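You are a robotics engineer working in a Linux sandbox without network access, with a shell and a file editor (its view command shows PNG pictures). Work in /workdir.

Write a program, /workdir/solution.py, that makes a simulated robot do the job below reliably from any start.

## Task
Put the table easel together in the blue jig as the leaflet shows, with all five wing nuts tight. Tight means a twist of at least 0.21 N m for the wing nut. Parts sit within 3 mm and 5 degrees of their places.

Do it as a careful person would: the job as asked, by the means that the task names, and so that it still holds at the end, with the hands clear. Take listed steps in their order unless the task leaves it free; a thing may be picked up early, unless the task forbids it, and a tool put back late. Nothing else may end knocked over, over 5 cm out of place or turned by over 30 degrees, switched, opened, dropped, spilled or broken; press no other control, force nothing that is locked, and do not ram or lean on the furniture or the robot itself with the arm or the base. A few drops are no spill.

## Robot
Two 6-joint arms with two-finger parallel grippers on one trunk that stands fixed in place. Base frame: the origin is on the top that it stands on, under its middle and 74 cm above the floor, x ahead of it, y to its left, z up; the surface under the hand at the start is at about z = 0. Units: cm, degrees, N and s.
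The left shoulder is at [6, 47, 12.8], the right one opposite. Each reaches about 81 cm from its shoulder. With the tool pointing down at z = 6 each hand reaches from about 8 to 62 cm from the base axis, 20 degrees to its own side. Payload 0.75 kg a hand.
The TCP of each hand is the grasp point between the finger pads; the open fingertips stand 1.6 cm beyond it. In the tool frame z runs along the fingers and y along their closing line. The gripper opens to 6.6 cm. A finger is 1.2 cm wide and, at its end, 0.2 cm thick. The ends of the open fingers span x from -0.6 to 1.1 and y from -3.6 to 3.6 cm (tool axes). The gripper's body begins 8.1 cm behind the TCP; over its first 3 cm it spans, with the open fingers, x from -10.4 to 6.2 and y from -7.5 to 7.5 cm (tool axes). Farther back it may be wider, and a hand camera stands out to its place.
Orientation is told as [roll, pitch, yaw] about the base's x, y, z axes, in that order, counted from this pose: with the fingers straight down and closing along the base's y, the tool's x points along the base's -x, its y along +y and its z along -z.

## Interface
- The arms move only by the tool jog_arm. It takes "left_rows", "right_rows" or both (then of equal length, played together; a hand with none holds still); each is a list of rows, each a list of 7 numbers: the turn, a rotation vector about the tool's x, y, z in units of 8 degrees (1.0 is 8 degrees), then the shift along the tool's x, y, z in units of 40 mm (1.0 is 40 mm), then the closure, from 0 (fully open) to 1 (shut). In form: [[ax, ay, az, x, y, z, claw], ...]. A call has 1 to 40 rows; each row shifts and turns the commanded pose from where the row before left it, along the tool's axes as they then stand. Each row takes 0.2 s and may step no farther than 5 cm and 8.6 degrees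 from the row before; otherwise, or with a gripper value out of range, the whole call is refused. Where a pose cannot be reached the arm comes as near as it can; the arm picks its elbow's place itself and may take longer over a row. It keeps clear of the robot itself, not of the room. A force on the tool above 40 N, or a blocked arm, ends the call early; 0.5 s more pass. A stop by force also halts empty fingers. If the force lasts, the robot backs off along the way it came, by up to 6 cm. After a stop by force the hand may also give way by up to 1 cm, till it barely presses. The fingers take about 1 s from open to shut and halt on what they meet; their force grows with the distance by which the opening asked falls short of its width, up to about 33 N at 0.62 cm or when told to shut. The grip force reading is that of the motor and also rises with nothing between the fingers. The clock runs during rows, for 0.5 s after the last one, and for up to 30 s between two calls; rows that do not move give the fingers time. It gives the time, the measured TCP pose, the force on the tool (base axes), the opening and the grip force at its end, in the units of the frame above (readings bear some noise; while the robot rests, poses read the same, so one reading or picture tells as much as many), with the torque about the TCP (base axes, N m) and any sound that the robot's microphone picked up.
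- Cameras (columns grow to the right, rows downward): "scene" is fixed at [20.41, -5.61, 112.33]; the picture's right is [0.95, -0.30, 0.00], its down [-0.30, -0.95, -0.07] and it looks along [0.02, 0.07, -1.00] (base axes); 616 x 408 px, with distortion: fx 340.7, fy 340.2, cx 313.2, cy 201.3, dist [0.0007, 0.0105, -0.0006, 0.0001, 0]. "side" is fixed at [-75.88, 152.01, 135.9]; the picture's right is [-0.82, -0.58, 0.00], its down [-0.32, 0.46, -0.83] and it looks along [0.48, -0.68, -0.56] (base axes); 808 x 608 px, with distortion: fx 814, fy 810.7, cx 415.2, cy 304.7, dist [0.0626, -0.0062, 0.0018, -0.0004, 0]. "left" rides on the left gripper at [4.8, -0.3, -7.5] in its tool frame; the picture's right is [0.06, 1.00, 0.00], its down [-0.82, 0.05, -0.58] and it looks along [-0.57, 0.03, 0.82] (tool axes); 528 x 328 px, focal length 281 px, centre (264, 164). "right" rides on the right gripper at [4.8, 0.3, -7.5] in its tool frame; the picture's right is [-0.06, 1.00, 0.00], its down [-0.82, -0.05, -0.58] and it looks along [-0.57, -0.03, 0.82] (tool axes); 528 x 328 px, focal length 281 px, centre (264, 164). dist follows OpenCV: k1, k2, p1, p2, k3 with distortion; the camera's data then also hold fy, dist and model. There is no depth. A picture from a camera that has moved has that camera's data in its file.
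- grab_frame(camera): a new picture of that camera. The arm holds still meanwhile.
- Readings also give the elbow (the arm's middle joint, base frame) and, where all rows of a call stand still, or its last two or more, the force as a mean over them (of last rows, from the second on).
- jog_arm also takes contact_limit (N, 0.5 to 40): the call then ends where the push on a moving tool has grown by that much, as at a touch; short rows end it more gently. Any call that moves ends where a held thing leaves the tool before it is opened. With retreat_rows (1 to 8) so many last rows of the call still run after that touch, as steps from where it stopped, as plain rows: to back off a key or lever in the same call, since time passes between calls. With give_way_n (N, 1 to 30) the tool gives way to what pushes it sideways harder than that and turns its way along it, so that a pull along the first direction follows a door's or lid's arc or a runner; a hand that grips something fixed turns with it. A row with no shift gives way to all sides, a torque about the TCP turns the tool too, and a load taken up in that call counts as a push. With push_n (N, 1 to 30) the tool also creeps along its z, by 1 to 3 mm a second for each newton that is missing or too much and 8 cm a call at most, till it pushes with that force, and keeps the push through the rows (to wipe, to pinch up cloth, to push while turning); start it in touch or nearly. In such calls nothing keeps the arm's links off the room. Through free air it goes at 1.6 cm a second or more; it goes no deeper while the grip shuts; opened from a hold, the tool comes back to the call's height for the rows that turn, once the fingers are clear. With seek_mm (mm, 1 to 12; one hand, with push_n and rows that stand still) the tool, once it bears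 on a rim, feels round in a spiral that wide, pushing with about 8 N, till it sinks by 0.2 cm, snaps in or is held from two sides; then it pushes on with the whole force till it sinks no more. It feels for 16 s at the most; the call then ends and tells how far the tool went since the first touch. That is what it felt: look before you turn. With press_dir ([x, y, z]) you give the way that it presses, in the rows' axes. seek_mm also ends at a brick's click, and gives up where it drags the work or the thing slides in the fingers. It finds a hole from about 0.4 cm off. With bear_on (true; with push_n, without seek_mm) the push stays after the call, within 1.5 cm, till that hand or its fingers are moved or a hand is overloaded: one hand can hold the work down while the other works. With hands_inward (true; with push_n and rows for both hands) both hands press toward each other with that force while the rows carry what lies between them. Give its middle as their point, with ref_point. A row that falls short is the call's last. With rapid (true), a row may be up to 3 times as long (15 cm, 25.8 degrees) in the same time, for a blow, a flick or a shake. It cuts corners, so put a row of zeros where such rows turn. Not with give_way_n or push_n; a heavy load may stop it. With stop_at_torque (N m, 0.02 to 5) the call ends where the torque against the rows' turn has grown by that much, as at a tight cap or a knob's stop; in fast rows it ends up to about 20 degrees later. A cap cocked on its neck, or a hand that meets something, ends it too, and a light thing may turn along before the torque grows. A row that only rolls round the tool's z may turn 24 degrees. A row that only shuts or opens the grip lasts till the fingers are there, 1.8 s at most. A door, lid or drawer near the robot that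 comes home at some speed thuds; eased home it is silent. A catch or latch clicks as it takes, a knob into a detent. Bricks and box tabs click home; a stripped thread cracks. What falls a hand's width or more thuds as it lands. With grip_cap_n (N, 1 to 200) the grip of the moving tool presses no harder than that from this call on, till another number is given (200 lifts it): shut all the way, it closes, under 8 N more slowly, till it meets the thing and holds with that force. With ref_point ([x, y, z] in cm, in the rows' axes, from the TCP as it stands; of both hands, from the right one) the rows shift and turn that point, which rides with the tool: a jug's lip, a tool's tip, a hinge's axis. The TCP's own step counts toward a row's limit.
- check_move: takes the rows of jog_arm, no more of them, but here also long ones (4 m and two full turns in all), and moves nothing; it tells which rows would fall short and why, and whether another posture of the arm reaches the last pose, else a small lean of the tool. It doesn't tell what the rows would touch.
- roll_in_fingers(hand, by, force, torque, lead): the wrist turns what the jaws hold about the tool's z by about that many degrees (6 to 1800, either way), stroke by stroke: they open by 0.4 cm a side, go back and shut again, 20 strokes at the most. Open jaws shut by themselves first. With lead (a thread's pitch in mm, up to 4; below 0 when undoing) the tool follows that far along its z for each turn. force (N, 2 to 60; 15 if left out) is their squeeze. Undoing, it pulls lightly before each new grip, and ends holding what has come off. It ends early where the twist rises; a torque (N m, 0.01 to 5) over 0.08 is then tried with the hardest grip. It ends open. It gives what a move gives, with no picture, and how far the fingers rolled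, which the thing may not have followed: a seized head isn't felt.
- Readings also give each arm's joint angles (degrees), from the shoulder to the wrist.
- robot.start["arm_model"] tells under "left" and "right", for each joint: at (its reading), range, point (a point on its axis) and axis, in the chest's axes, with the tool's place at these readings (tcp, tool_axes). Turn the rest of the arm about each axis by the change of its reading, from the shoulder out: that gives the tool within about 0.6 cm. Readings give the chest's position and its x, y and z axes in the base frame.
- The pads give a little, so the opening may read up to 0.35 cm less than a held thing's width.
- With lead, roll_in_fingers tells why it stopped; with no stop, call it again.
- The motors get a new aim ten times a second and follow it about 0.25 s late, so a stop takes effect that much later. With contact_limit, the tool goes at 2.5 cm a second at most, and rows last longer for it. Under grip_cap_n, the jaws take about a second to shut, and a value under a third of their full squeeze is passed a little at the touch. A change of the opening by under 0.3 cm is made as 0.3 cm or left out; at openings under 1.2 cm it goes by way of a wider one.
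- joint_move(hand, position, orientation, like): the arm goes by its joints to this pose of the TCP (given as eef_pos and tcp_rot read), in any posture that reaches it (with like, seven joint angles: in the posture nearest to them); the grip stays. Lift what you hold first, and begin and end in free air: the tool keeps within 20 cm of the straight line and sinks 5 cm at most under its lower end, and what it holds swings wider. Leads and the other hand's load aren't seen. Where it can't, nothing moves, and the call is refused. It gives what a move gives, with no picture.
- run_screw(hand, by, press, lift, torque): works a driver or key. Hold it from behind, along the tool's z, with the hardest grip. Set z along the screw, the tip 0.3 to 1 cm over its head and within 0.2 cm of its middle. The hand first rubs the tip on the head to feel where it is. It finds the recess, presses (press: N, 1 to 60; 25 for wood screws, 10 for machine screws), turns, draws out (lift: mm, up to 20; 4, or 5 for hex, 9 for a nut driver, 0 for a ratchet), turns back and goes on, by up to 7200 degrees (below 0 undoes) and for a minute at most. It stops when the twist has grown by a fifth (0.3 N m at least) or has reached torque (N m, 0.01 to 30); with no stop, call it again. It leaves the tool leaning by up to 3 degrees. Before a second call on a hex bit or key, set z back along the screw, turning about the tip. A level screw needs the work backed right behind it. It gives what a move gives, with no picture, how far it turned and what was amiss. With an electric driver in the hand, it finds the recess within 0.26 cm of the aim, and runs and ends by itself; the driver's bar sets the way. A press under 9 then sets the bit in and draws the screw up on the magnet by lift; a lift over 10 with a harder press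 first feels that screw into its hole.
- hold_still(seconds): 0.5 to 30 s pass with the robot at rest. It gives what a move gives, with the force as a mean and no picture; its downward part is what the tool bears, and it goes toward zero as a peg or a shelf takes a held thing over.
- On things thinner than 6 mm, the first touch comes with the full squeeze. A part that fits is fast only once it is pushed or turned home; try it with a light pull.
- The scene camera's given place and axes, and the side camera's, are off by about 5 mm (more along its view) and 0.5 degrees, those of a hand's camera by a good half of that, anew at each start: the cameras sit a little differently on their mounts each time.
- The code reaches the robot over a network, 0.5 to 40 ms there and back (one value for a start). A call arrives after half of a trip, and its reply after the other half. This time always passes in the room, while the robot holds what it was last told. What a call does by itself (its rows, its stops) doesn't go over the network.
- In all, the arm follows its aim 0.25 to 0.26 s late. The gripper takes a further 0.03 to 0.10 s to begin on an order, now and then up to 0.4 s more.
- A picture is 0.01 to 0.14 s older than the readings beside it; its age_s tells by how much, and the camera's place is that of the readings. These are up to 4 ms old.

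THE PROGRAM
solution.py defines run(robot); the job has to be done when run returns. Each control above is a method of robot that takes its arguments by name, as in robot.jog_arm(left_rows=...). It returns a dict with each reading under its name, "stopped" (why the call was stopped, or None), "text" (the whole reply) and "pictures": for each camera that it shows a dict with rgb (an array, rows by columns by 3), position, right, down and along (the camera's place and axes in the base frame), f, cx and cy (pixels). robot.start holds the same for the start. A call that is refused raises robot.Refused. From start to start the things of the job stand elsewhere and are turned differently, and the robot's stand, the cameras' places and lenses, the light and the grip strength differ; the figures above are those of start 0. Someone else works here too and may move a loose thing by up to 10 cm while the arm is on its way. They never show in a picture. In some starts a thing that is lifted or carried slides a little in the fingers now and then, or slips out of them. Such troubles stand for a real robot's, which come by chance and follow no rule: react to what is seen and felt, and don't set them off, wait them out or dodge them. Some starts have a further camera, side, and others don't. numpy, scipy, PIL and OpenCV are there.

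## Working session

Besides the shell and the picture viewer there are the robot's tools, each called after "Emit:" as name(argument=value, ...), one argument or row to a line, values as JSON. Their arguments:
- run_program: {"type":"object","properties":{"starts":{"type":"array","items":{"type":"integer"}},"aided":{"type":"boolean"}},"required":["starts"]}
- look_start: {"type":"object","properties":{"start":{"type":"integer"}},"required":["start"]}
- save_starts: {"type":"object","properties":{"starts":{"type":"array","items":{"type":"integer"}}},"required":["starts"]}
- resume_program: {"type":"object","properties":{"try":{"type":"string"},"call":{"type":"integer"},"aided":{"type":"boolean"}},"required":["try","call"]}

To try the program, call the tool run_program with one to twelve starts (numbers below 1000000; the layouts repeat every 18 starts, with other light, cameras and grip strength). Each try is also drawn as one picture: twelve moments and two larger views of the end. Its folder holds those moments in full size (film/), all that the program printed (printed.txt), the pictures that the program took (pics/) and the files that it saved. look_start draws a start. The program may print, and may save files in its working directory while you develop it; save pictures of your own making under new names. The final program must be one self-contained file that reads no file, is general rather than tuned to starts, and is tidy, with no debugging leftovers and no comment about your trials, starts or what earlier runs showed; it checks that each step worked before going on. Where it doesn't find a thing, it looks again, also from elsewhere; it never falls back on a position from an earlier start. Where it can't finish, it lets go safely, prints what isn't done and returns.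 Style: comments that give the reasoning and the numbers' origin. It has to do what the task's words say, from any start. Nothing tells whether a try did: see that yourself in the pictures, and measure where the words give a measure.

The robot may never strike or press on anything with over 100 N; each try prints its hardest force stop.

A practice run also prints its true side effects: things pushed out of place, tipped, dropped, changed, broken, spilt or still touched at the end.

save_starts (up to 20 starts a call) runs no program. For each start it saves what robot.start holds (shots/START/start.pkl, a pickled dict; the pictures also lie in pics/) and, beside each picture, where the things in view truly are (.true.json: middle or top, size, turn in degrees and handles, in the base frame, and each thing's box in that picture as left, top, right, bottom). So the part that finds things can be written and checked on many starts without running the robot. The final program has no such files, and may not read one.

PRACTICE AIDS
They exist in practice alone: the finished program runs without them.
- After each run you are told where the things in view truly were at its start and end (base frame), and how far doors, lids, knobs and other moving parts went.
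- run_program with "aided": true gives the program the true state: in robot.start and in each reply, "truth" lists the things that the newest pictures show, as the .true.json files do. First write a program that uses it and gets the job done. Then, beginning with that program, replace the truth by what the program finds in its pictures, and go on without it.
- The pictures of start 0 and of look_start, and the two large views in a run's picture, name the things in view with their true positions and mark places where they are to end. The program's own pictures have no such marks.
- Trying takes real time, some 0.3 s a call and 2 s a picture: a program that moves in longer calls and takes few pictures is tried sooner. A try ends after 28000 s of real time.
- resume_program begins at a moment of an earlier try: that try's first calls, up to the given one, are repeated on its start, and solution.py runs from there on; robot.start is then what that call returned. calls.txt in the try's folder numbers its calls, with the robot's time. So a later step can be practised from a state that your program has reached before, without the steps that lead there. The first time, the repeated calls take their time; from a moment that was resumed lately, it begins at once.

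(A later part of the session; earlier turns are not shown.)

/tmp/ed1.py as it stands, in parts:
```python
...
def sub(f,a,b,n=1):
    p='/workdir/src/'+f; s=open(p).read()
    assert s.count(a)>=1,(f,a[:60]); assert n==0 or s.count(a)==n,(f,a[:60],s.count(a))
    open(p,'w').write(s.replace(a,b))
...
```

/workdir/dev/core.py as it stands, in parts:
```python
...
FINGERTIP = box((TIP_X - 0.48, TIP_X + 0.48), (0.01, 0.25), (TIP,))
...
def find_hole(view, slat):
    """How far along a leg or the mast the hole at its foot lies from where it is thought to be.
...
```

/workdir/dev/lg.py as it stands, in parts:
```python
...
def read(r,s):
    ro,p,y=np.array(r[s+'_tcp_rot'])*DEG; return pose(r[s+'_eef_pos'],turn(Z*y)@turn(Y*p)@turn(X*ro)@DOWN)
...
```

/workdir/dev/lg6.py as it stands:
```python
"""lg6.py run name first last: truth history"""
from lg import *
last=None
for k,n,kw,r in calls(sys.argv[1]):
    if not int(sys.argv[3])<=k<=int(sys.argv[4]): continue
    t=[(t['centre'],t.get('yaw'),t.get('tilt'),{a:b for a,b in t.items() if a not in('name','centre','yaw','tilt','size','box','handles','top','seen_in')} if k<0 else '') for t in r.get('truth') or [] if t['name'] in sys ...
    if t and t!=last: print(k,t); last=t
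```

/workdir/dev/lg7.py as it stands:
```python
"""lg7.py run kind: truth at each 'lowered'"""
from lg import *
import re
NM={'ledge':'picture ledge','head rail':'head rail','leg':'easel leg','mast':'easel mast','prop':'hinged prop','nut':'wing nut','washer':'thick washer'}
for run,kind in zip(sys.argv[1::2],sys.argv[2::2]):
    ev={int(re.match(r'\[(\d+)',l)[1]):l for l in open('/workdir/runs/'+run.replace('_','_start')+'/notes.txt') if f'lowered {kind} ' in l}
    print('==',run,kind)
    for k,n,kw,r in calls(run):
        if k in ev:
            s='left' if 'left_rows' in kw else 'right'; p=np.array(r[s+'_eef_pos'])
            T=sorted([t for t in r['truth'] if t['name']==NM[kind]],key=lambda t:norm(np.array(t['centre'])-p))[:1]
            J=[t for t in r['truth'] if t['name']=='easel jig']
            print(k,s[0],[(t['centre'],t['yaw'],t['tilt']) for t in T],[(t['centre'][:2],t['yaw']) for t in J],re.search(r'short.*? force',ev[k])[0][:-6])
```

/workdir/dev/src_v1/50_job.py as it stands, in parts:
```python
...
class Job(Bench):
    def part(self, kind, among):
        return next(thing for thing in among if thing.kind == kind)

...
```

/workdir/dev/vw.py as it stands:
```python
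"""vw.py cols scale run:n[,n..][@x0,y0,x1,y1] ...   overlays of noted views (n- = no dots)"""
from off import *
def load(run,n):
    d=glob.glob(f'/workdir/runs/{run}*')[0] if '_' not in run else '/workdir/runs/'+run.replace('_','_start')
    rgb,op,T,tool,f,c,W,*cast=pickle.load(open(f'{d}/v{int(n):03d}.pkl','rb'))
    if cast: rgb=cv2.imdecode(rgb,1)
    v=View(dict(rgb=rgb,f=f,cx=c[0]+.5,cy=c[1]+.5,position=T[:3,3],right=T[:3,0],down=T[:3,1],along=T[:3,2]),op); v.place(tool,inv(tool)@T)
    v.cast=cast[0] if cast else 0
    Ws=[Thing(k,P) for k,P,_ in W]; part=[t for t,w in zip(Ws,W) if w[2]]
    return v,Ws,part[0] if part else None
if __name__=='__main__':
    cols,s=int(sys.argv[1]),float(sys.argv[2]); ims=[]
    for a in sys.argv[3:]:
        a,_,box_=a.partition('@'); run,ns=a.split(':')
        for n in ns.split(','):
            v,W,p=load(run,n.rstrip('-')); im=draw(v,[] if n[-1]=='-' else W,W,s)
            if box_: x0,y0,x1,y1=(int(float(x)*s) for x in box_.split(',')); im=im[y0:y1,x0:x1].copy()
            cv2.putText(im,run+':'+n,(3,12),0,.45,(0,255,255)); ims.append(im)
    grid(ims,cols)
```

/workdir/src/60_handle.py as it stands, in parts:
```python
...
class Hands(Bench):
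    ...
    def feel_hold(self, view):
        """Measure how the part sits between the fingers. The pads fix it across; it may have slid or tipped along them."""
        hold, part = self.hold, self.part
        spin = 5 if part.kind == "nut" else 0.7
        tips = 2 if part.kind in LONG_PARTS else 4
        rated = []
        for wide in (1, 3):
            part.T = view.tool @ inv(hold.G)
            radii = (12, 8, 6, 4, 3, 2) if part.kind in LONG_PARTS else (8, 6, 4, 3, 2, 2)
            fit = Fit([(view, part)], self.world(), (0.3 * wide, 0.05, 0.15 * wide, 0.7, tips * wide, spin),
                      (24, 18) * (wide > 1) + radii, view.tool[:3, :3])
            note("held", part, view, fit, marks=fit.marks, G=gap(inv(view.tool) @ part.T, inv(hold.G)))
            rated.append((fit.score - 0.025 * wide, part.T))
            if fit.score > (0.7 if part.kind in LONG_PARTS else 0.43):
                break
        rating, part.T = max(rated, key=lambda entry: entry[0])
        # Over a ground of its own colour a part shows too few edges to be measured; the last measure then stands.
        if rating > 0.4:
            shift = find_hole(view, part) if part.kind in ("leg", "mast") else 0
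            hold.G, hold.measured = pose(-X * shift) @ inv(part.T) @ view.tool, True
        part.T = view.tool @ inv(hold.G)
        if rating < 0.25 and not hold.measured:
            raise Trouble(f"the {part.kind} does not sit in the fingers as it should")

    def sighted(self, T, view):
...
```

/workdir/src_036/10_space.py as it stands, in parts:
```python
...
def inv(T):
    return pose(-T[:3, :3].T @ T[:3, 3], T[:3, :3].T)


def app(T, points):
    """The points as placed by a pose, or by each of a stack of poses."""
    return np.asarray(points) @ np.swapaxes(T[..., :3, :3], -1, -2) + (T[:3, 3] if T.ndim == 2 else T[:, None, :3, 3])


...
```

```bash
cd /workdir; cat > /tmp/e42.py <<'EOF'
exec(open('/tmp/ed1.py').read())
sub('60_handle.py','''            shift = find_hole(view, part) if part.kind in ("leg", "mast") else 0
''','''            shift = find_hole(view, part) if part.kind in ("leg", "mast") else 0
            if part.kind == "prop":
                # Its far end is seen so flat that it seems to have slid by up to 5 mm; only more than that is believed.
                slid = app(inv(part.T) @ view.tool - hold.G, FINGERTIP).mean(0)[0]
                shift = slid * (abs(slid) < 0.6)
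''')
EOF
python /tmp/e42.py; grep -n "^def app" -A6 src/10_space.py; cd dev; python lg7.py 037_254 "head rail" 037_255 "head rail" 037_261 "head rail" 037_263 "head rail" 037_265 "head rail" 036_252 "head rail" 037_254 "head rail" 037_267 ledge 036_221 "head rail" 035_206 ledge 035_206 "head rail" 035_198 mast | cut -c1-200
```

```text
62:def app(T, points):
63-    """The points as placed by a pose, or by each of a stack of poses."""
64-    return np.asarray(points) @ np.swapaxes(T[..., :3, :3], -1, -2) + (T[:3, 3] if T.ndim == 2 else T[:, None, :3, 3])
65-
66-
67-def moved(T, step, pivot=None):
68-    """T shifted by step[:3] and turned by step[3:] about a pivot (its origin if none)."""
== 037_254 head rail
165 r [([44.5, -6.3, 6.1], 90.0, 3)] [([35.5, -6.6], -90.0)] short=0.55 miss=-0.07,-0.12,-0.55,-0.54,0.48,0.21
192 r [([44.5, -6.6, 5.6], 90.0, 0)] [([35.5, -6.6], -90.0)] short=0.27 miss=-0.09,-0.01,-0.27,-0.53,0.27,0.10
217 r [([44.4, -6.3, 6.1], 90.0, 3)] [([35.5, -6.6], -90.0)] short=0.55 miss=-0.02,-0.06,-0.55,-0.27,0.71,0.04
245 r [([44.5, -6.6, 5.6], 90.0, 0)] [([35.5, -6.6], -90.0)] short=0.15 miss=-0.13,-0.00,-0.15,0.22,0.22,0.20
== 037_255 head rail
166 r [([44.5, -6.6, 5.6], 90.0, 0)] [([35.5, -6.6], -90.0)] short=0.17 miss=-0.06,0.04,-0.17,0.11,0.45,0.20
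== 037_261 head rail
177 r [([34.5, -6.6, 6.0], 90.0, 3)] [([25.5, -6.6], -90.0)] short=0.36 miss=-0.02,0.04,-0.36,-0.11,0.34,0.02
202 r [([34.5, -6.6, 6.0], 90.0, 3)] [([25.5, -6.6], -90.0)] short=0.38 miss=-0.02,-0.10,-0.38,-0.41,0.46,-0.01
224 r [([34.5, -6.3, 6.1], 90.0, 3)] [([25.5, -6.6], -90.0)] short=0.48 miss=-0.00,-0.04,-0.48,-0.27,0.31,0.10
247 r [([34.6, -6.4, 6.0], 90.0, 3)] [([25.5, -6.6], -90.0)] short=0.41 miss=-0.07,-0.10,-0.41,0.12,-0.16,0.13
275 r [([34.5, -6.5, 5.7], 90.0, 1)] [([25.5, -6.6], -90.0)] short=0.05 miss=-0.00,-0.34,-0.05,-0.80,0.54,-0.18
== 037_263 head rail
193 r [([39.5, -1.6, 6.0], 90.0, 2)] [([30.5, -1.6], -90.0)] short=0.31 miss=-0.07,0.04,-0.31,-0.05,0.21,0.09
226 r [([39.5, -1.6, 5.6], 90.0, 0)] [([30.5, -1.6], -90.0)] short=0.10 miss=-0.06,-0.11,-0.10,-0.77,0.38,0.01
== 037_265 head rail
170 r [([44.5, -1.5, 6.0], 90.0, 3)] [([35.5, -1.6], -90.0)] short=0.44 miss=-0.02,0.06,-0.44,-0.71,0.65,0.06
199 r [([44.5, -1.5, 5.6], 90.0, 0)] [([35.5, -1.6], -90.0)] short=0.23 miss=-0.04,-0.07,-0.23,-0.51,0.39,-0.03
== 036_252 head rail
198 r [([39.6, -1.5, 6.0], 90.0, 2)] [([30.5, -1.5], -90.0)] short=0.37 miss=0.01,-0.01,-0.37,-0.29,0.20,0.09
226 r [([39.5, -1.6, 5.6], 90.0, 0)] [([30.5, -1.5], -90.0)] short=0.09 miss=0.05,-0.08,-0.09,-0.76,0.55,-0.14
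== 037_254 head rail
165 r [([44.5, -6.3, 6.1], 90.0, 3)] [([35.5, -6.6], -90.0)] short=0.55 miss=-0.07,-0.12,-0.55,-0.54,0.48,0.21
192 r [([44.5, -6.6, 5.6], 90.0, 0)] [([35.5, -6.6], -90.0)] short=0.27 miss=-0.09,-0.01,-0.27,-0.53,0.27,0.10
217 r [([44.4, -6.3, 6.1], 90.0, 3)] [([35.5, -6.6], -90.0)] short=0.55 miss=-0.02,-0.06,-0.55,-0.27,0.71,0.04
245 r [([44.5, -6.6, 5.6], 90.0, 0)] [([35.5, -6.6], -90.0)] short=0.15 miss=-0.13,-0.00,-0.15,0.22,0.22,0.20
== 037_267 ledge
115 r [([26.5, -1.4, 4.7], 90.0, 2)] [([35.5, -1.6], -90.0)] short=0.57 miss=-0.03,-0.04,-0.57,-0.71,0.24,0.16
135 r [([26.5, -1.6, 4.6], 90.0, 2)] [([35.5, -1.6], -90.0)] short=0.42 miss=0.04,0.03,-0.42,-0.44,0.21,0.00
163 r [([26.5, -1.2, 4.7], 90.0, 2)] [([35.5, -1.6], -90.0)] short=0.62 miss=-0.04,-0.07,-0.62,-0.57,0.17,0.02
192 r [([26.6, -1.5, 4.7], 90.0, 2)] [([35.5, -1.6], -90.0)] short=0.58 miss=-0.07,0.04,-0.58,-0.15,0.26,0.09
220 r [([26.5, -1.6, 4.2], 90.0, 0)] [([35.5, -1.6], -90.0)] short=0.08 miss=0.01,-0.14,-0.08,-1.20,0.26,-0.07
== 036_221 head rail
162 r [([39.5, -1.6, 6.0], -90.0, 3)] [([30.5, -1.6], -90.0)] short=0.40 miss=-0.08,0.04,-0.40,0.08,0.05,-0.01
193 r [([39.5, -1.6, 5.7], -90.0, 1)] [([30.5, -1.6], -90.0)] short=0.17 miss=-0.08,-0.10,-0.17,-0.85,0.25,-0.10
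== 035_206 ledge
114 r [([21.5, -1.6, 4.2], 90.0, 0)] [([30.5, -1.6], -90.0)] short=0.15 miss=-0.01,0.00,-0.15,-0.38,0.06,-0.01
== 035_206 head rail
167 r [([39.5, -1.6, 5.6], 90.0, 0)] [([30.5, -1.6], -90.0)] short=0.19 miss=0.02,0.00,-0.19,-0.28,0.39,-0.09
== 035_198 mast
412 l [([33.5, -1.8, 7.5], -90.0, 5)] [([30.5, -1.6], -90.0)] short=1.24 miss=-0.08,0.17,-1.24,0.56,0.64,-0.08
448 l [([33.3, -1.7, 6.4], -89.0, 0)] [([30.5, -1.6], -90.0)] short=0.98 miss=-0.00,0.19,-0.98,0.57,0.34,-0.32
472 l [([33.6, -1.7, 7.5], -90.0, 5)] [([30.5, -1.6], -90.0)] short=1.19 miss=-0.01,0.06,-1.19,1.04,0.50,0.16
504 l [([33.2, -1.7, 7.5], -90.0, 5)] [([30.5, -1.6], -90.0)] short=1.17 miss=0.04,0.10,-1.18,1.37,0.73,0.05
536 l [([33.7, -1.6, 7.5], -89.0, 5)] [([30.5, -1.6], -90.0)] short=1.24 miss=-0.06,0.02,-1.24,0.46,0.31,-0.11
567 l [([33.4, -1.7, 6.3], -90.0, 4)] [([30.5, -1.6], -90.0)] short=0.30 miss=0.09,0.03,-0.30,0.74,0.67,0.25
```

```bash
cd /workdir; sed -n 50,110p runs/037_start259/notes.txt | grep "is ledge\|TROUBLE\|shift\|plan\|oblong" | cut -c1-170 | tail -14; grep -h "is ledge" runs/035_start205/notes.txt | cut -c1-170; grep -n "def rate_long" -B22 -A16 src/35_find.py; cd dev; python vw.py 2 1.5 037_259:6,5,9,8
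```

```text
[225|361s] is ledge #72 p=37.41,-21.28,1.52 tilt=96.21 all=led0.47 led0.44 led0.32 led0.29 second=#71
[225|361s] oblong #73 share=0.44 p=36.95,-21.17,2.00 yaw=2.00
[229|367s] is ledge #75 p=37.23,-20.41,1.00 tilt=89.99 all=led0.42 led0.38 led0.32 led0.31 second=#74
[235|378s] oblong #76 share=0.34 p=34.94,-23.16,2.00 yaw=0.00
[239|385s] is ledge #78 p=35.15,-21.25,1.02 tilt=90.10 all=led0.36 led0.30 led0.29 led0.22 second=#77
[239|385s] oblong #79 share=0.31 p=36.94,-20.91,2.00 yaw=0.00
[243|391s] is ledge #81 p=37.29,-21.45,1.50 tilt=82.33 all=led0.62 led0.45 led0.33 led0.26 second=#80
[243|391s] shift ledge arm=right cost=1.71 at=-2.53,1.77,1.70 lean=7.72 then=0.00 rest=90.00 to=34.19,-6.16,2.60 w=3.40 open=5.20
[281|436s] shift ledge arm=right cost=0.51 at=0.00,0.96,5.00 lean=50.60 then=40.00 rest=0.00 to=34.19,-6.16,4.25 w=0.50 open=2.30
[312|478s] plan ledge arm=right cost=0.00 at=1.83,0.00,3.57 lean=0.00 then=0.00 rest=0.00 to=25.19,-6.27,4.25 w=2.00 open=3.80
[366|537s] plan head rail arm=right cost=0.00 at=-2.17,0.00,1.92 lean=0.32 then=0.00 rest=0.00 to=43.19,-6.06,5.65 w=2.20 open=4.00
[387|560s] TROUBLE step=the head rail why=the right arm was stopped in row 6 (right hand): the held thing left the tool; the commanded pose is now the m
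[396|572s] oblong #90 share=0.81 p=30.87,-35.09,2.00 yaw=4.00
[400|578s] plan head rail arm=right cost=0.07 at=-2.35,0.00,2.04 lean=9.97 then=10.00 rest=0.00 to=43.19,-6.06,5.65 w=2.20 open=4.00
[30|48s] is ledge #6 p=37.53,-21.21,1.04 tilt=90.26 all=led0.65 led0.58 led0.32 led0.20 second=#5
[83|147s] is ledge #22 p=37.45,-21.14,1.04 tilt=90.14 all=led0.55 led0.50 led0.35 led0.33 second=#21
[87|153s] is ledge #25 p=37.49,-21.30,1.41 tilt=90.44 all=led0.63 led0.38 led0.33 led0.24 second=#24
[141|228s] is ledge #30 p=30.78,-6.93,3.78 tilt=89.72 all=led0.77 led0.63 led0.34 led0.34 second=#29
100-                if z < ground_along(place, length, relief)[1].max() + 2.6 + tall:
101-                    places.append((share, place))
102-    return sorted(places, key=lambda place: -place[0])
103-
104-
105-def long_guesses(kind, place, relief):
106-    """The ways in which a long part may lie on an oblong: either way round, or a rail on its side; level or aslant."""
107-    low, high = WARM_SPAN[kind]
108-    along, ground = ground_along(place, high - low, relief)
109-    # It comes to rest at the slope that lets its middle sink lowest; two slopes are tried where they differ little.
110-    slopes = np.arange(-20, 21) * DEG
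111-    middles = (ground - np.outer(slopes, along)).max(1)
112-    resting = slopes[middles < middles.min() + 0.1]
113-    for slope in {resting[abs(resting).argmin()], resting[abs(resting).argmax()]}:
114-        base = raised(place, (ground - slope * along).max() - place[2, 3]) @ pose(R=turn(Y * -slope))
115-        for swing, roll in ((0, 0), (0, 90), (180, 90)) if low == -high else ((0, 0), (180, 0)):
116-            R = turn(Z * swing * DEG) @ turn(X * roll * DEG)
117-            body = SHAPES[kind].solids[0]
118-            middle = R @ ((low + high) / 2, 0, body.middle[2])
119-            yield Thing(kind, base @ pose((-middle[0], -middle[1], -(body.corners @ R.T)[:, 2].min()), R))
120-
121-
122:def rate_long(part, views, world, slack=1):
123-    """Fit a rail or slat, and rate from 0 to 1 how well both its sides and its telling marks were found.
124-
125-    What it rests on fixes its height and tilt better than pictures do; slack widens the doubt about these."""
126-    fit = Fit([(view, part) for view in views], world, (1, 0.7, 0.06 * slack, 0.5 * slack, 0.25 * slack, 3),
127-              (16, 12, 8, 6, 4, 3, 2, 2), turn(Z * heading(part.T[:3, 0])))
128-    return (fit.score + min(fit.marks, 1.5 * fit.score)) / 2
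129-
130-
131-def find_hole(view, slat):
132-    """How far along a leg or the mast the hole at its foot lies from where it is thought to be.
133-
134-    What shows through the hole would mislead single edge points, so its whole rim has to be darker inside."""
135-    rim, shifts = np.array(disc(0, 0, 1, 36)), np.arange(-0.8, 0.8, 0.02)
136-    middles = (LEG_HOLE if slat.kind == "leg" else MAST_HOLE, 0, SLAT) + shifts[:, None, None] * X
137-    inner, outer = (view.look_up(view.tones[..., 0], view.pixel(app(slat.T, middles + rim * radius)))
138-                    for radius in (BORE - 0.02, BORE + 0.04))
```

View /workdir/v/a.png

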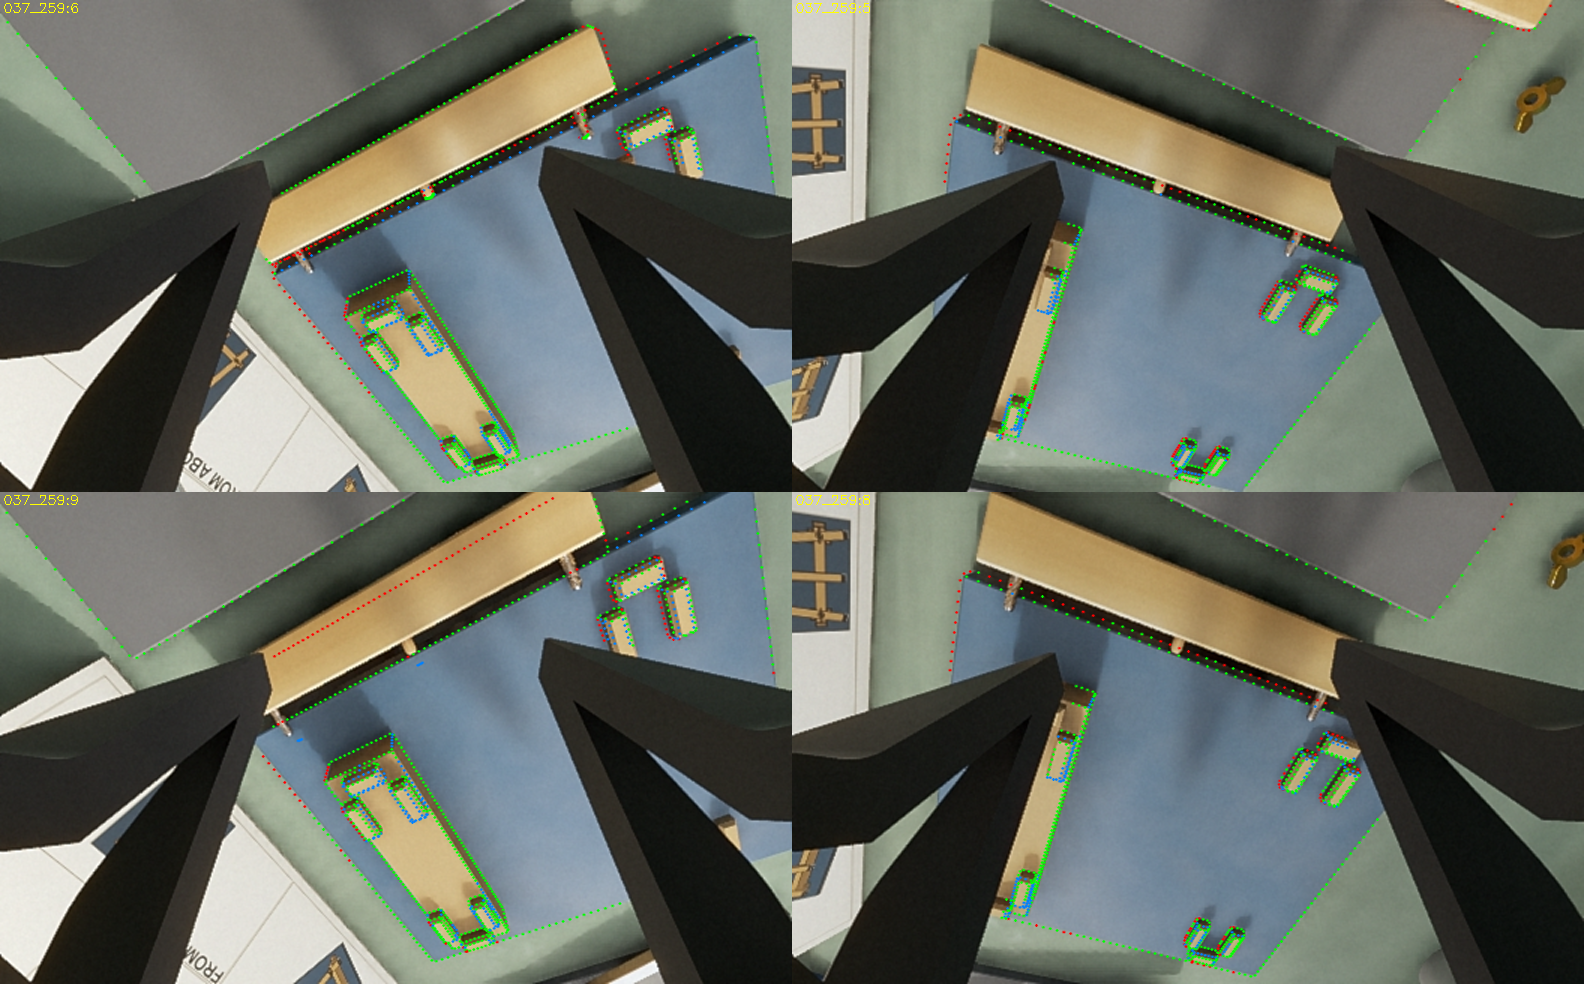

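```bash
cd /workdir; cat dev/vw.py | head -30; python dev/lg6.py 037_259 "picture ledge" 0 250 2>&1 | head -3; grep -n "^class Fit" -A95 src/30_sight.py
```

```text
"""vw.py cols scale run:n[,n..][@x0,y0,x1,y1] ...   overlays of noted views (n- = no dots)"""
from off import *
def load(run,n):
    d=glob.glob(f'/workdir/runs/{run}*')[0] if '_' not in run else '/workdir/runs/'+run.replace('_','_start')
    rgb,op,T,tool,f,c,W,*cast=pickle.load(open(f'{d}/v{int(n):03d}.pkl','rb'))
    if cast: rgb=cv2.imdecode(rgb,1)
    v=View(dict(rgb=rgb,f=f,cx=c[0]+.5,cy=c[1]+.5,position=T[:3,3],right=T[:3,0],down=T[:3,1],along=T[:3,2]),op); v.place(tool,inv(tool)@T)
    v.cast=cast[0] if cast else 0
    Ws=[Thing(k,P) for k,P,_ in W]; part=[t for t,w in zip(Ws,W) if w[2]]
    return v,Ws,part[0] if part else None
if __name__=='__main__':
    cols,s=int(sys.argv[1]),float(sys.argv[2]); ims=[]
    for a in sys.argv[3:]:
        a,_,box_=a.partition('@'); run,ns=a.split(':')
        for n in ns.split(','):
            v,W,p=load(run,n.rstrip('-')); im=draw(v,[] if n[-1]=='-' else W,W,s)
            if box_: x0,y0,x1,y1=(int(float(x)*s) for x in box_.split(',')); im=im[y0:y1,x0:x1].copy()
            cv2.putText(im,run+':'+n,(3,12),0,.45,(0,255,255)); ims.append(im)
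    grid(ims,cols)
0 [([38.6, -21.8, 1.5], 180.0, 78, '')]
139:class Fit:
140-    """Moves things as one rigid group until their edges lie on those in the pictures.
141-
142-    pairs lists (view, thing); doubt gives the prior's deviations, three in cm
143-    and three in degrees, about the first thing's middle and along the given
144-    axes; radii are the search widths in pixels, round by round. Afterwards
145-    score is the share of the outline that was found in place, marks the same for
146-    its telling parts, count the number of its points, and information the
147-    inverse covariance of the group's pose."""
148-
149-    def __init__(self, pairs, world, doubt, radii=(6, 4, 3, 2, 2), axes=np.eye(3), every=1):
150-        things = list({id(thing): thing for _, thing in pairs}.values())
151-        frame = np.kron(np.eye(2), axes)
152-        prior = frame @ np.diag(1 / (np.array(doubt) * [1, 1, 1, DEG, DEG, DEG]) ** 2) @ frame.T
153-        gone, first = np.zeros(6), 0
154-        self.score, self.marks, self.count, self.information = 0.0, 0.0, 0, prior
155-        for k, radius in enumerate(radii):
156-            if k % 2 == 0:
157-                self.outlines = [Outline(view, thing, world, every) for view, thing in pairs]
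158-                self.outlines = [outline for outline in self.outlines if len(outline.points)]
159-            if not self.outlines:
160-                return
161-            miss, weight, gradient, points = map(np.concatenate, zip(*(o.measure(radius) for o in self.outlines)))
162-            clear = ~np.concatenate([o.plain for o in self.outlines])
163-            first = first or clear.sum()
164-            pivot = things[0].middle
165-            J = np.hstack([gradient, np.cross(points - pivot, gradient)])
166-            step = np.zeros(6)
167-            for _ in range(5):
168-                # Neighbouring points share their errors, so each counts for a third.
169-                robust = weight / (1 + ((miss - J @ step) * 4 / radius) ** 2) / 3
170-                self.information = prior + (J.T * robust) @ J
171-                step = np.linalg.solve(self.information, (J.T * robust) @ miss - prior @ gone)
172-            gone += step
173-            for thing in things:
174-                thing.T = moved(thing.T, step, pivot)
175-        marks = clear & np.concatenate([o.mark for o in self.outlines])
176-        found = (weight > 0.25) & (abs(miss - J @ step) < 1)
177-        # A thing must not gain by sinking into another and hiding what does not fit.
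178-        self.count = max(1, clear.sum(), 0.75 * first)
179-        self.score, self.marks = found[clear].sum() / self.count, found[marks].sum() / max(1, marks.sum())
180-
```

```bash
cd /workdir; ls; wc -l src/*; cat src/35_find.py
```

```text
dev
pics
runs
shots
solution.py
src
src_027
src_029
src_035
src_036
start0
v
    12 src/00_head.py
   132 src/10_space.py
   232 src/20_shapes.py
   180 src/30_sight.py
   264 src/35_find.py
   357 src/40_arm.py
   283 src/50_look.py
   488 src/60_handle.py
   294 src/70_job.py
  2242 total

# ------------------------------------------------------------------ finding things

class Plan:
    """A top view of part of the table: a grid whose rows go along x and whose columns go along y."""

    def __init__(self, low, high, cell, room=None):
        self.low, self.high, self.cell = low, high, cell
        self.grid = np.stack(np.meshgrid(*(np.arange(a, b, cell, float) for a, b in zip(low, high)), indexing="ij"), -1)
        self.table = room.on_table(self.at(0)) if room else True

    def covers(self, point):
        return bool((point[:2] > self.low).all() and (point[:2] < self.high).all())

    def at(self, z):
        return np.dstack([self.grid, np.broadcast_to(z, self.grid.shape[:2])])

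    def gather(self, view, layer, z):
        """A picture's layer laid out at height z (a number or a map); NaN where the picture does not show it."""
        pixels = view.pixel(self.at(z))
        values = view.look_up(layer, pixels)
        values[~(view.shows(pixels) & self.table)] = np.nan
        return values

    def blend(self, views, layers, z):
        """The mean of the views' layers at height z; NaN where none shows it."""
        maps = np.array([self.gather(view, layer, z) for view, layer in zip(views, layers)])
        count = np.isfinite(maps).sum(0)
        return np.where(count > 0, np.nansum(maps, 0) / np.maximum(count, 1), np.nan)

    def oblongs(self, evidence, length, width, rim, yaws, count):
        """The best places (score, x, y, yaw) for an oblong that has evidence (0 to 1) inside and none in its rim."""
        signed = np.nan_to_num(2 * evidence - 1).astype(np.float32)
        reach = int((np.hypot(length, width) / 2 + 1.5 * rim) / self.cell)
        dx, dy = np.mgrid[-reach:reach + 1, -reach:reach + 1] * self.cell
        scores = []
        for yaw in yaws:
            along, across = abs(dx * np.cos(yaw) + dy * np.sin(yaw)), abs(dy * np.cos(yaw) - dx * np.sin(yaw))
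            out = np.maximum(along - length / 2, across - width / 2)
            inner, outer = (out < 0) & (out > -rim), (out > 0) & (out < rim)
            kernel = (inner / inner.sum() - outer / outer.sum()) / 2
            scores.append(cv2.filter2D(signed, -1, kernel.astype(np.float32), borderType=cv2.BORDER_CONSTANT))
        best, which = np.max(scores, 0), np.argmax(scores, 0)
        places = []
        for _ in range(count):
            cell = np.unravel_index(best.argmax(), best.shape)
            yaw = yaws[which[cell]]
            places.append((best[cell], *self.grid[cell], yaw))
            along, across = np.moveaxis(abs((self.grid - self.grid[cell]) @ turn(Z * yaw)[:2, :2]), -1, 0)
            best[(along < length / 2) & (across < width * 0.75)] = -1
        return places


def find_jig(view):
    """The jig, as the blue plate with the wooden riser, in a view that may still be some degrees off."""
    plan = Plan((0, -35), (62, 28), 0.4)
    blue = plan.gather(view, ramp(-view.tones[..., 1], -0.03, 0.08), PLATE)
    (_, x, y, yaw), = plan.oblongs(blue, 30, 27, 2.5, np.arange(-44, 45, 2) * DEG, 1)
    return Thing("jig", level(x, y, 0, yaw))


def unexplained(view, world):
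    """The view's warmth, blanked (NaN) where known wood or brass accounts for it."""
    known = np.max([view.cover(thing, (WOOD, BRASS)) for thing in world], 0)
    return np.where(cv2.dilate(known, np.ones((5, 5))) > 0, np.nan, view.warmth()).astype(np.float32)


def find_board(kind, plan, views, world):
    """A grey board, as an oblong that is less green than the table; None if there is none."""
    greys = [ramp(np.percentile(view.tones[view.open, 2], 85) - view.tones[..., 2], 0.05, 0.1) for view in views]
    size = np.ptp(SHAPES[kind].corners, axis=0)
    evidence = np.where(Relief(world).under(plan.grid) > 0, np.nan, plan.blend(views, greys, BOARD))
    (_, x, y, yaw), = plan.oblongs(evidence, *size[:2], 2, np.arange(-44, 45, 2) * DEG, 1)
    board = Thing(kind, level(x, y, 0, yaw))
    fit = Fit([(view, board) for view in views], world, (1, 1, 0.05, 0.1, 0.1, 3), (12, 8, 6, 4, 3, 2))
    note("board", board, None, fit, p=board.middle, yaw=heading(board.T[:3, 0]) / DEG)
    return board if fit.score > 0.2 else None


# The stretch along x over which a long part shows wood or brass.
WARM_SPAN = {"ledge": (-11, 11), "head rail": (-8, 8), "leg": (-23, 2.1), "mast": (-19.4, 6.4), "prop": (-22.2, 1)}


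def ground_along(place, length, relief):
    """Points along an oblong's axis, counted from its middle, and the heights of what lies under them."""
    along = np.linspace(-1, 1, 21) * length / 2
    return along, relief.under(app(place, np.outer(along, X)), 0.6)


def find_oblongs(kinds, plan, views, world):
    """Warm oblongs as long as parts of these kinds, best first: (share of the evidence, level pose of the middle)."""
    layers, relief = [unexplained(view, world) for view in views], Relief(world)
    places = []
    # Parts lie on the table or a board; one that has been dropped may lie across the jig.
    for z in (2, 4.5, 7):
        evidence = plan.blend(views, layers, z)
        for length, tall in {(round(np.ptp(WARM_SPAN[kind])), kind == "ledge") for kind in kinds}:
            for share, x, y, yaw in plan.oblongs(evidence, length, 2.3, 1, np.arange(0, 180, 2) * DEG, 3):
                place = level(x, y, z, yaw)
                if z < ground_along(place, length, relief)[1].max() + 2.6 + tall:
                    places.append((share, place))
    return sorted(places, key=lambda place: -place[0])


def long_guesses(kind, place, relief):
    """The ways in which a long part may lie on an oblong: either way round, or a rail on its side; level or aslant."""
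    low, high = WARM_SPAN[kind]
    along, ground = ground_along(place, high - low, relief)
    # It comes to rest at the slope that lets its middle sink lowest; two slopes are tried where they differ little.
    slopes = np.arange(-20, 21) * DEG
    middles = (ground - np.outer(slopes, along)).max(1)
    resting = slopes[middles < middles.min() + 0.1]
    for slope in {resting[abs(resting).argmin()], resting[abs(resting).argmax()]}:
        base = raised(place, (ground - slope * along).max() - place[2, 3]) @ pose(R=turn(Y * -slope))
        for swing, roll in ((0, 0), (0, 90), (180, 90)) if low == -high else ((0, 0), (180, 0)):
            R = turn(Z * swing * DEG) @ turn(X * roll * DEG)
            body = SHAPES[kind].solids[0]
            middle = R @ ((low + high) / 2, 0, body.middle[2])
            yield Thing(kind, base @ pose((-middle[0], -middle[1], -(body.corners @ R.T)[:, 2].min()), R))


def rate_long(part, views, world, slack=1):
    """Fit a rail or slat, and rate from 0 to 1 how well both its sides and its telling marks were found.

    What it rests on fixes its height and tilt better than pictures do; slack widens the doubt about these."""
    fit = Fit([(view, part) for view in views], world, (1, 0.7, 0.06 * slack, 0.5 * slack, 0.25 * slack, 3),
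              (16, 12, 8, 6, 4, 3, 2, 2), turn(Z * heading(part.T[:3, 0])))
    return (fit.score + min(fit.marks, 1.5 * fit.score)) / 2


def find_hole(view, slat):
    """How far along a leg or the mast the hole at its foot lies from where it is thought to be.

    What shows through the hole would mislead single edge points, so its whole rim has to be darker inside."""
    rim, shifts = np.array(disc(0, 0, 1, 36)), np.arange(-0.8, 0.8, 0.02)
    middles = (LEG_HOLE if slat.kind == "leg" else MAST_HOLE, 0, SLAT) + shifts[:, None, None] * X
    inner, outer = (view.look_up(view.tones[..., 0], view.pixel(app(slat.T, middles + rim * radius)))
                    for radius in (BORE - 0.02, BORE + 0.04))
    darker = np.tanh((outer - inner) / 0.04).mean(1)
    return shifts[darker.argmax()] * (darker.max() > 0.5)


def find_lumps(plan, views, world):
    """Small warm patches that no known thing explains, plainest first: wing nuts, for all one can tell from afar."""
    floor = Relief(world).under(plan.grid)
    evidence = plan.blend(views, [unexplained(view, world) for view in views], floor + 0.5)
    smooth = cv2.GaussianBlur(np.nan_to_num(evidence).astype(np.float32), (0, 0), 0.7 / plan.cell)
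    surround = cv2.GaussianBlur(smooth, (0, 0), 2 / plan.cell)
    # A nut by itself stands out by 0.45 to 0.6, and warms its surroundings by less than 0.27.
    peak = np.where(surround < 0.27, smooth - surround, 0)
    lumps = []
    while peak.max() > 0.22:
        cell = np.unravel_index(peak.argmax(), peak.shape)
        lumps.append(Thing("lump", level(*plan.grid[cell], floor[cell])))
        peak[norm(plan.grid - plan.grid[cell]) < 2.3] = 0
    return lumps


def nut_turns(tilts, spins, step):
    """Turns of a wing nut: its axis at these tilts, toward every step round; and these spins about that axis."""
    return np.array([turn(Z * yaw) @ turn(X * tilt * DEG) @ turn(Z * spin * DEG) for tilt in tilts for spin in spins
                     for yaw in np.linspace(0, 2 * np.pi, 1 + round(360 / step * np.sin(tilt * DEG)), endpoint=False)])


# On level ground a nut stands upright, or lies on its wings and rim with its axis at 115 degrees.
RESTING_TURNS = np.vstack([nut_turns([0], range(0, 180, 10), 10), nut_turns([115], [0], 10)])
ALL_TURNS = nut_turns(range(15, 181, 15), range(0, 180, 15), 15)


class Window:
    """A view's warmth round a point, resampled square to the line of sight: +1 for warm, -1 for not, 0 for unknown."""
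    CELL, HALF, PLAY = 0.08, 24, 18

    def __init__(self, view, point, world):
        ray = unit(point - view.T[:3, 3])
        across = unit(np.cross(view.T[:3, 1], ray))
        self.axes = np.array([across, np.cross(ray, across)])
        span = np.arange(-self.HALF - self.PLAY, self.HALF + self.PLAY + 1) * self.CELL
        pixels = view.pixel(point + np.dstack(np.meshgrid(span, span)) @ self.axes)
        self.signed = np.nan_to_num(2 * view.look_up(unexplained(view, world), pixels) - 1) * view.shows(pixels)

    def match(self, shape, R):
        """The area (cm2) by which the shape's silhouette is more warm than not at its best shift, and that shift."""
        mask = np.zeros((2 * self.HALF + 1,) * 2, np.float32)
        for solid in shape.solids:
            outline = ((solid.corners - shape.middle) @ (self.axes @ R).T / self.CELL + self.HALF) * 8
            cv2.fillConvexPoly(mask, cv2.convexHull(outline.astype(np.int32)), 1, shift=3)
        _, best, _, at = cv2.minMaxLoc(cv2.matchTemplate(self.signed, mask, cv2.TM_CCORR))
        return best * self.CELL ** 2, (np.array(at) - self.PLAY) * self.CELL


def same_turn(A, B):
    """Whether two turns of a nut differ by under 25 degrees, its two wings being alike."""
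    M = A.T @ B
    return abs(M[0, 0] + M[1, 1]) + M[2, 2] > 1 + 2 * np.cos(25 * DEG)


def find_nut(point, views, world):
    """The wing nut near a point, or None: the turns whose silhouettes match best in close views, refined on the edges."""
    shape = SHAPES["nut"]
    windows = [Window(view, point, world) for view in views]
    axes = np.vstack([window.axes for window in windows])
    rated = []
    for turns, slack in ((RESTING_TURNS, 0.5), (ALL_TURNS, 10)):
        tried = []
        for R in sorted(turns, key=lambda R: -sum(window.match(shape, R)[0] for window in windows))[:50]:
            if len(tried) == 3 or any(same_turn(R, other) for other in tried):
                continue
            tried.append(R)
            shifts = np.concatenate([window.match(shape, R)[1] for window in windows])
            shift = np.linalg.solve(axes.T @ axes + 0.003 * np.eye(3), axes.T @ shifts)
            nut = Thing("nut", pose(point + shift - R @ shape.middle, R))
            # The views disagree by a millimetre or two; each is moved to agree with the rest.
            agreeing = [copy(view) for view in views]
            for view, window, rest in zip(agreeing, windows, (axes @ shift - shifts).reshape(-1, 2)):
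                view.T = moved(view.T, rest @ window.axes)
            fit = Fit([(view, nut) for view in agreeing], world, (0.2, 0.2, 0.2, slack, slack, 10), (6, 4, 3, 3, 2, 2))
            area = np.mean([window.match(shape, nut.T[:3, :3])[0] for window in windows])
            # It must rest on something that does not merely overhang it; edges beneath it are known to about 4 mm.
            relief = Relief([thing for thing in world if thing.corners[:, 2].min() < nut.middle[2]])
            lift = np.clip(0, -relief.headroom(nut.corners, -0.4), -relief.headroom(nut.corners, 0.4))
            nut.T = raised(nut.T, lift)
            # A silhouette covers 2 to 4 cm2. Of two poses that fit alike, the resting one is the likelier.
            rated.append((fit.score + area / 2 + 0.08 * (slack < 1), fit.score, norm(axes @ shift - shifts), nut))
    rating, score, disagreement, nut = max(rated, key=lambda entry: entry[0])
    note("nut?", nut, views[0], rating=rating, score=score, rest=disagreement, p=nut.middle, tilt=tilt(nut.T), roll=np.arcsin(nut.T[2, 0]) / DEG, tr=tr("wing nut", nut.middle))
    return nut if rating > 1 and score > 0.3 and disagreement < 0.6 else None


def find_rings(view, point, reach, count):
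    """The pixels where the view best shows a washer's two rims, within reach of a point at the same height."""
    plan = Plan(point[:2] - reach - 1, point[:2] + reach + 1, 0.08)
    slope_x, slope_y = np.nan_to_num(np.gradient(plan.gather(view, view.tones, point[2]), axis=(0, 1)))
    # An edge's direction as a complex number of twice its angle, so that either side may be the brighter.
    # Its size is near 1 for any step well above the grain.
    slope = slope_x + 1j * slope_y
    edges = (slope ** 2).sum(2) / ((abs(slope) ** 2).sum(2) + 0.008 ** 2)
    dx, dy = np.mgrid[-14:15, -14:15] * plan.cell
    rims = []
    for radius in (WASHER_RADIUS, 0.3):
        ring = np.exp(-((np.hypot(dx, dy) - radius) / 0.1) ** 2)
        ring = ring * np.exp(2j * np.arctan2(dy, dx)) / ring.sum()
        rims.append(sum(cv2.filter2D(part(edges), -1, part(ring)) for part in (np.real, np.imag)))
    score, pixels = rims[0] + np.minimum(*rims), []
    for _ in range(count):
        cell = np.unravel_index(score.argmax(), score.shape)
        pixels.append(view.pixel(np.r_[plan.grid[cell], point[2]]))
        score[norm(plan.grid - plan.grid[cell]) < 1.5] = -1
    return pixels


def find_washer(view, point, reach, world):
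    """The washer within reach of a point, lying on whatever is under it: (how well it fits, the thing)."""
    relief, rated = Relief(world), []
    for pixel in find_rings(view, point + Z * WASHER, reach, 4):
        place = point
        for _ in range(3):
            place = view.point(pixel, relief.under(place, 0.6) + WASHER) - Z * WASHER
        washer = Thing("washer", pose(place))
        fit = Fit([(view, washer)], world, (0.15, 0.15, 0.05, 1, 1, 0.1), (5, 4, 3, 2, 2))
        # The round body of a wing nut may fit too, but it is brass.
        brass = np.median(view.look_up(view.tones[..., 1], view.pixel(app(washer.T, [disc(0, WASHER, 0.6)])))) > view.cast + 0.12
        rated.append((fit.score * (fit.count > 20 and not brass), washer))
    return max(rated, key=lambda entry: entry[0])
```

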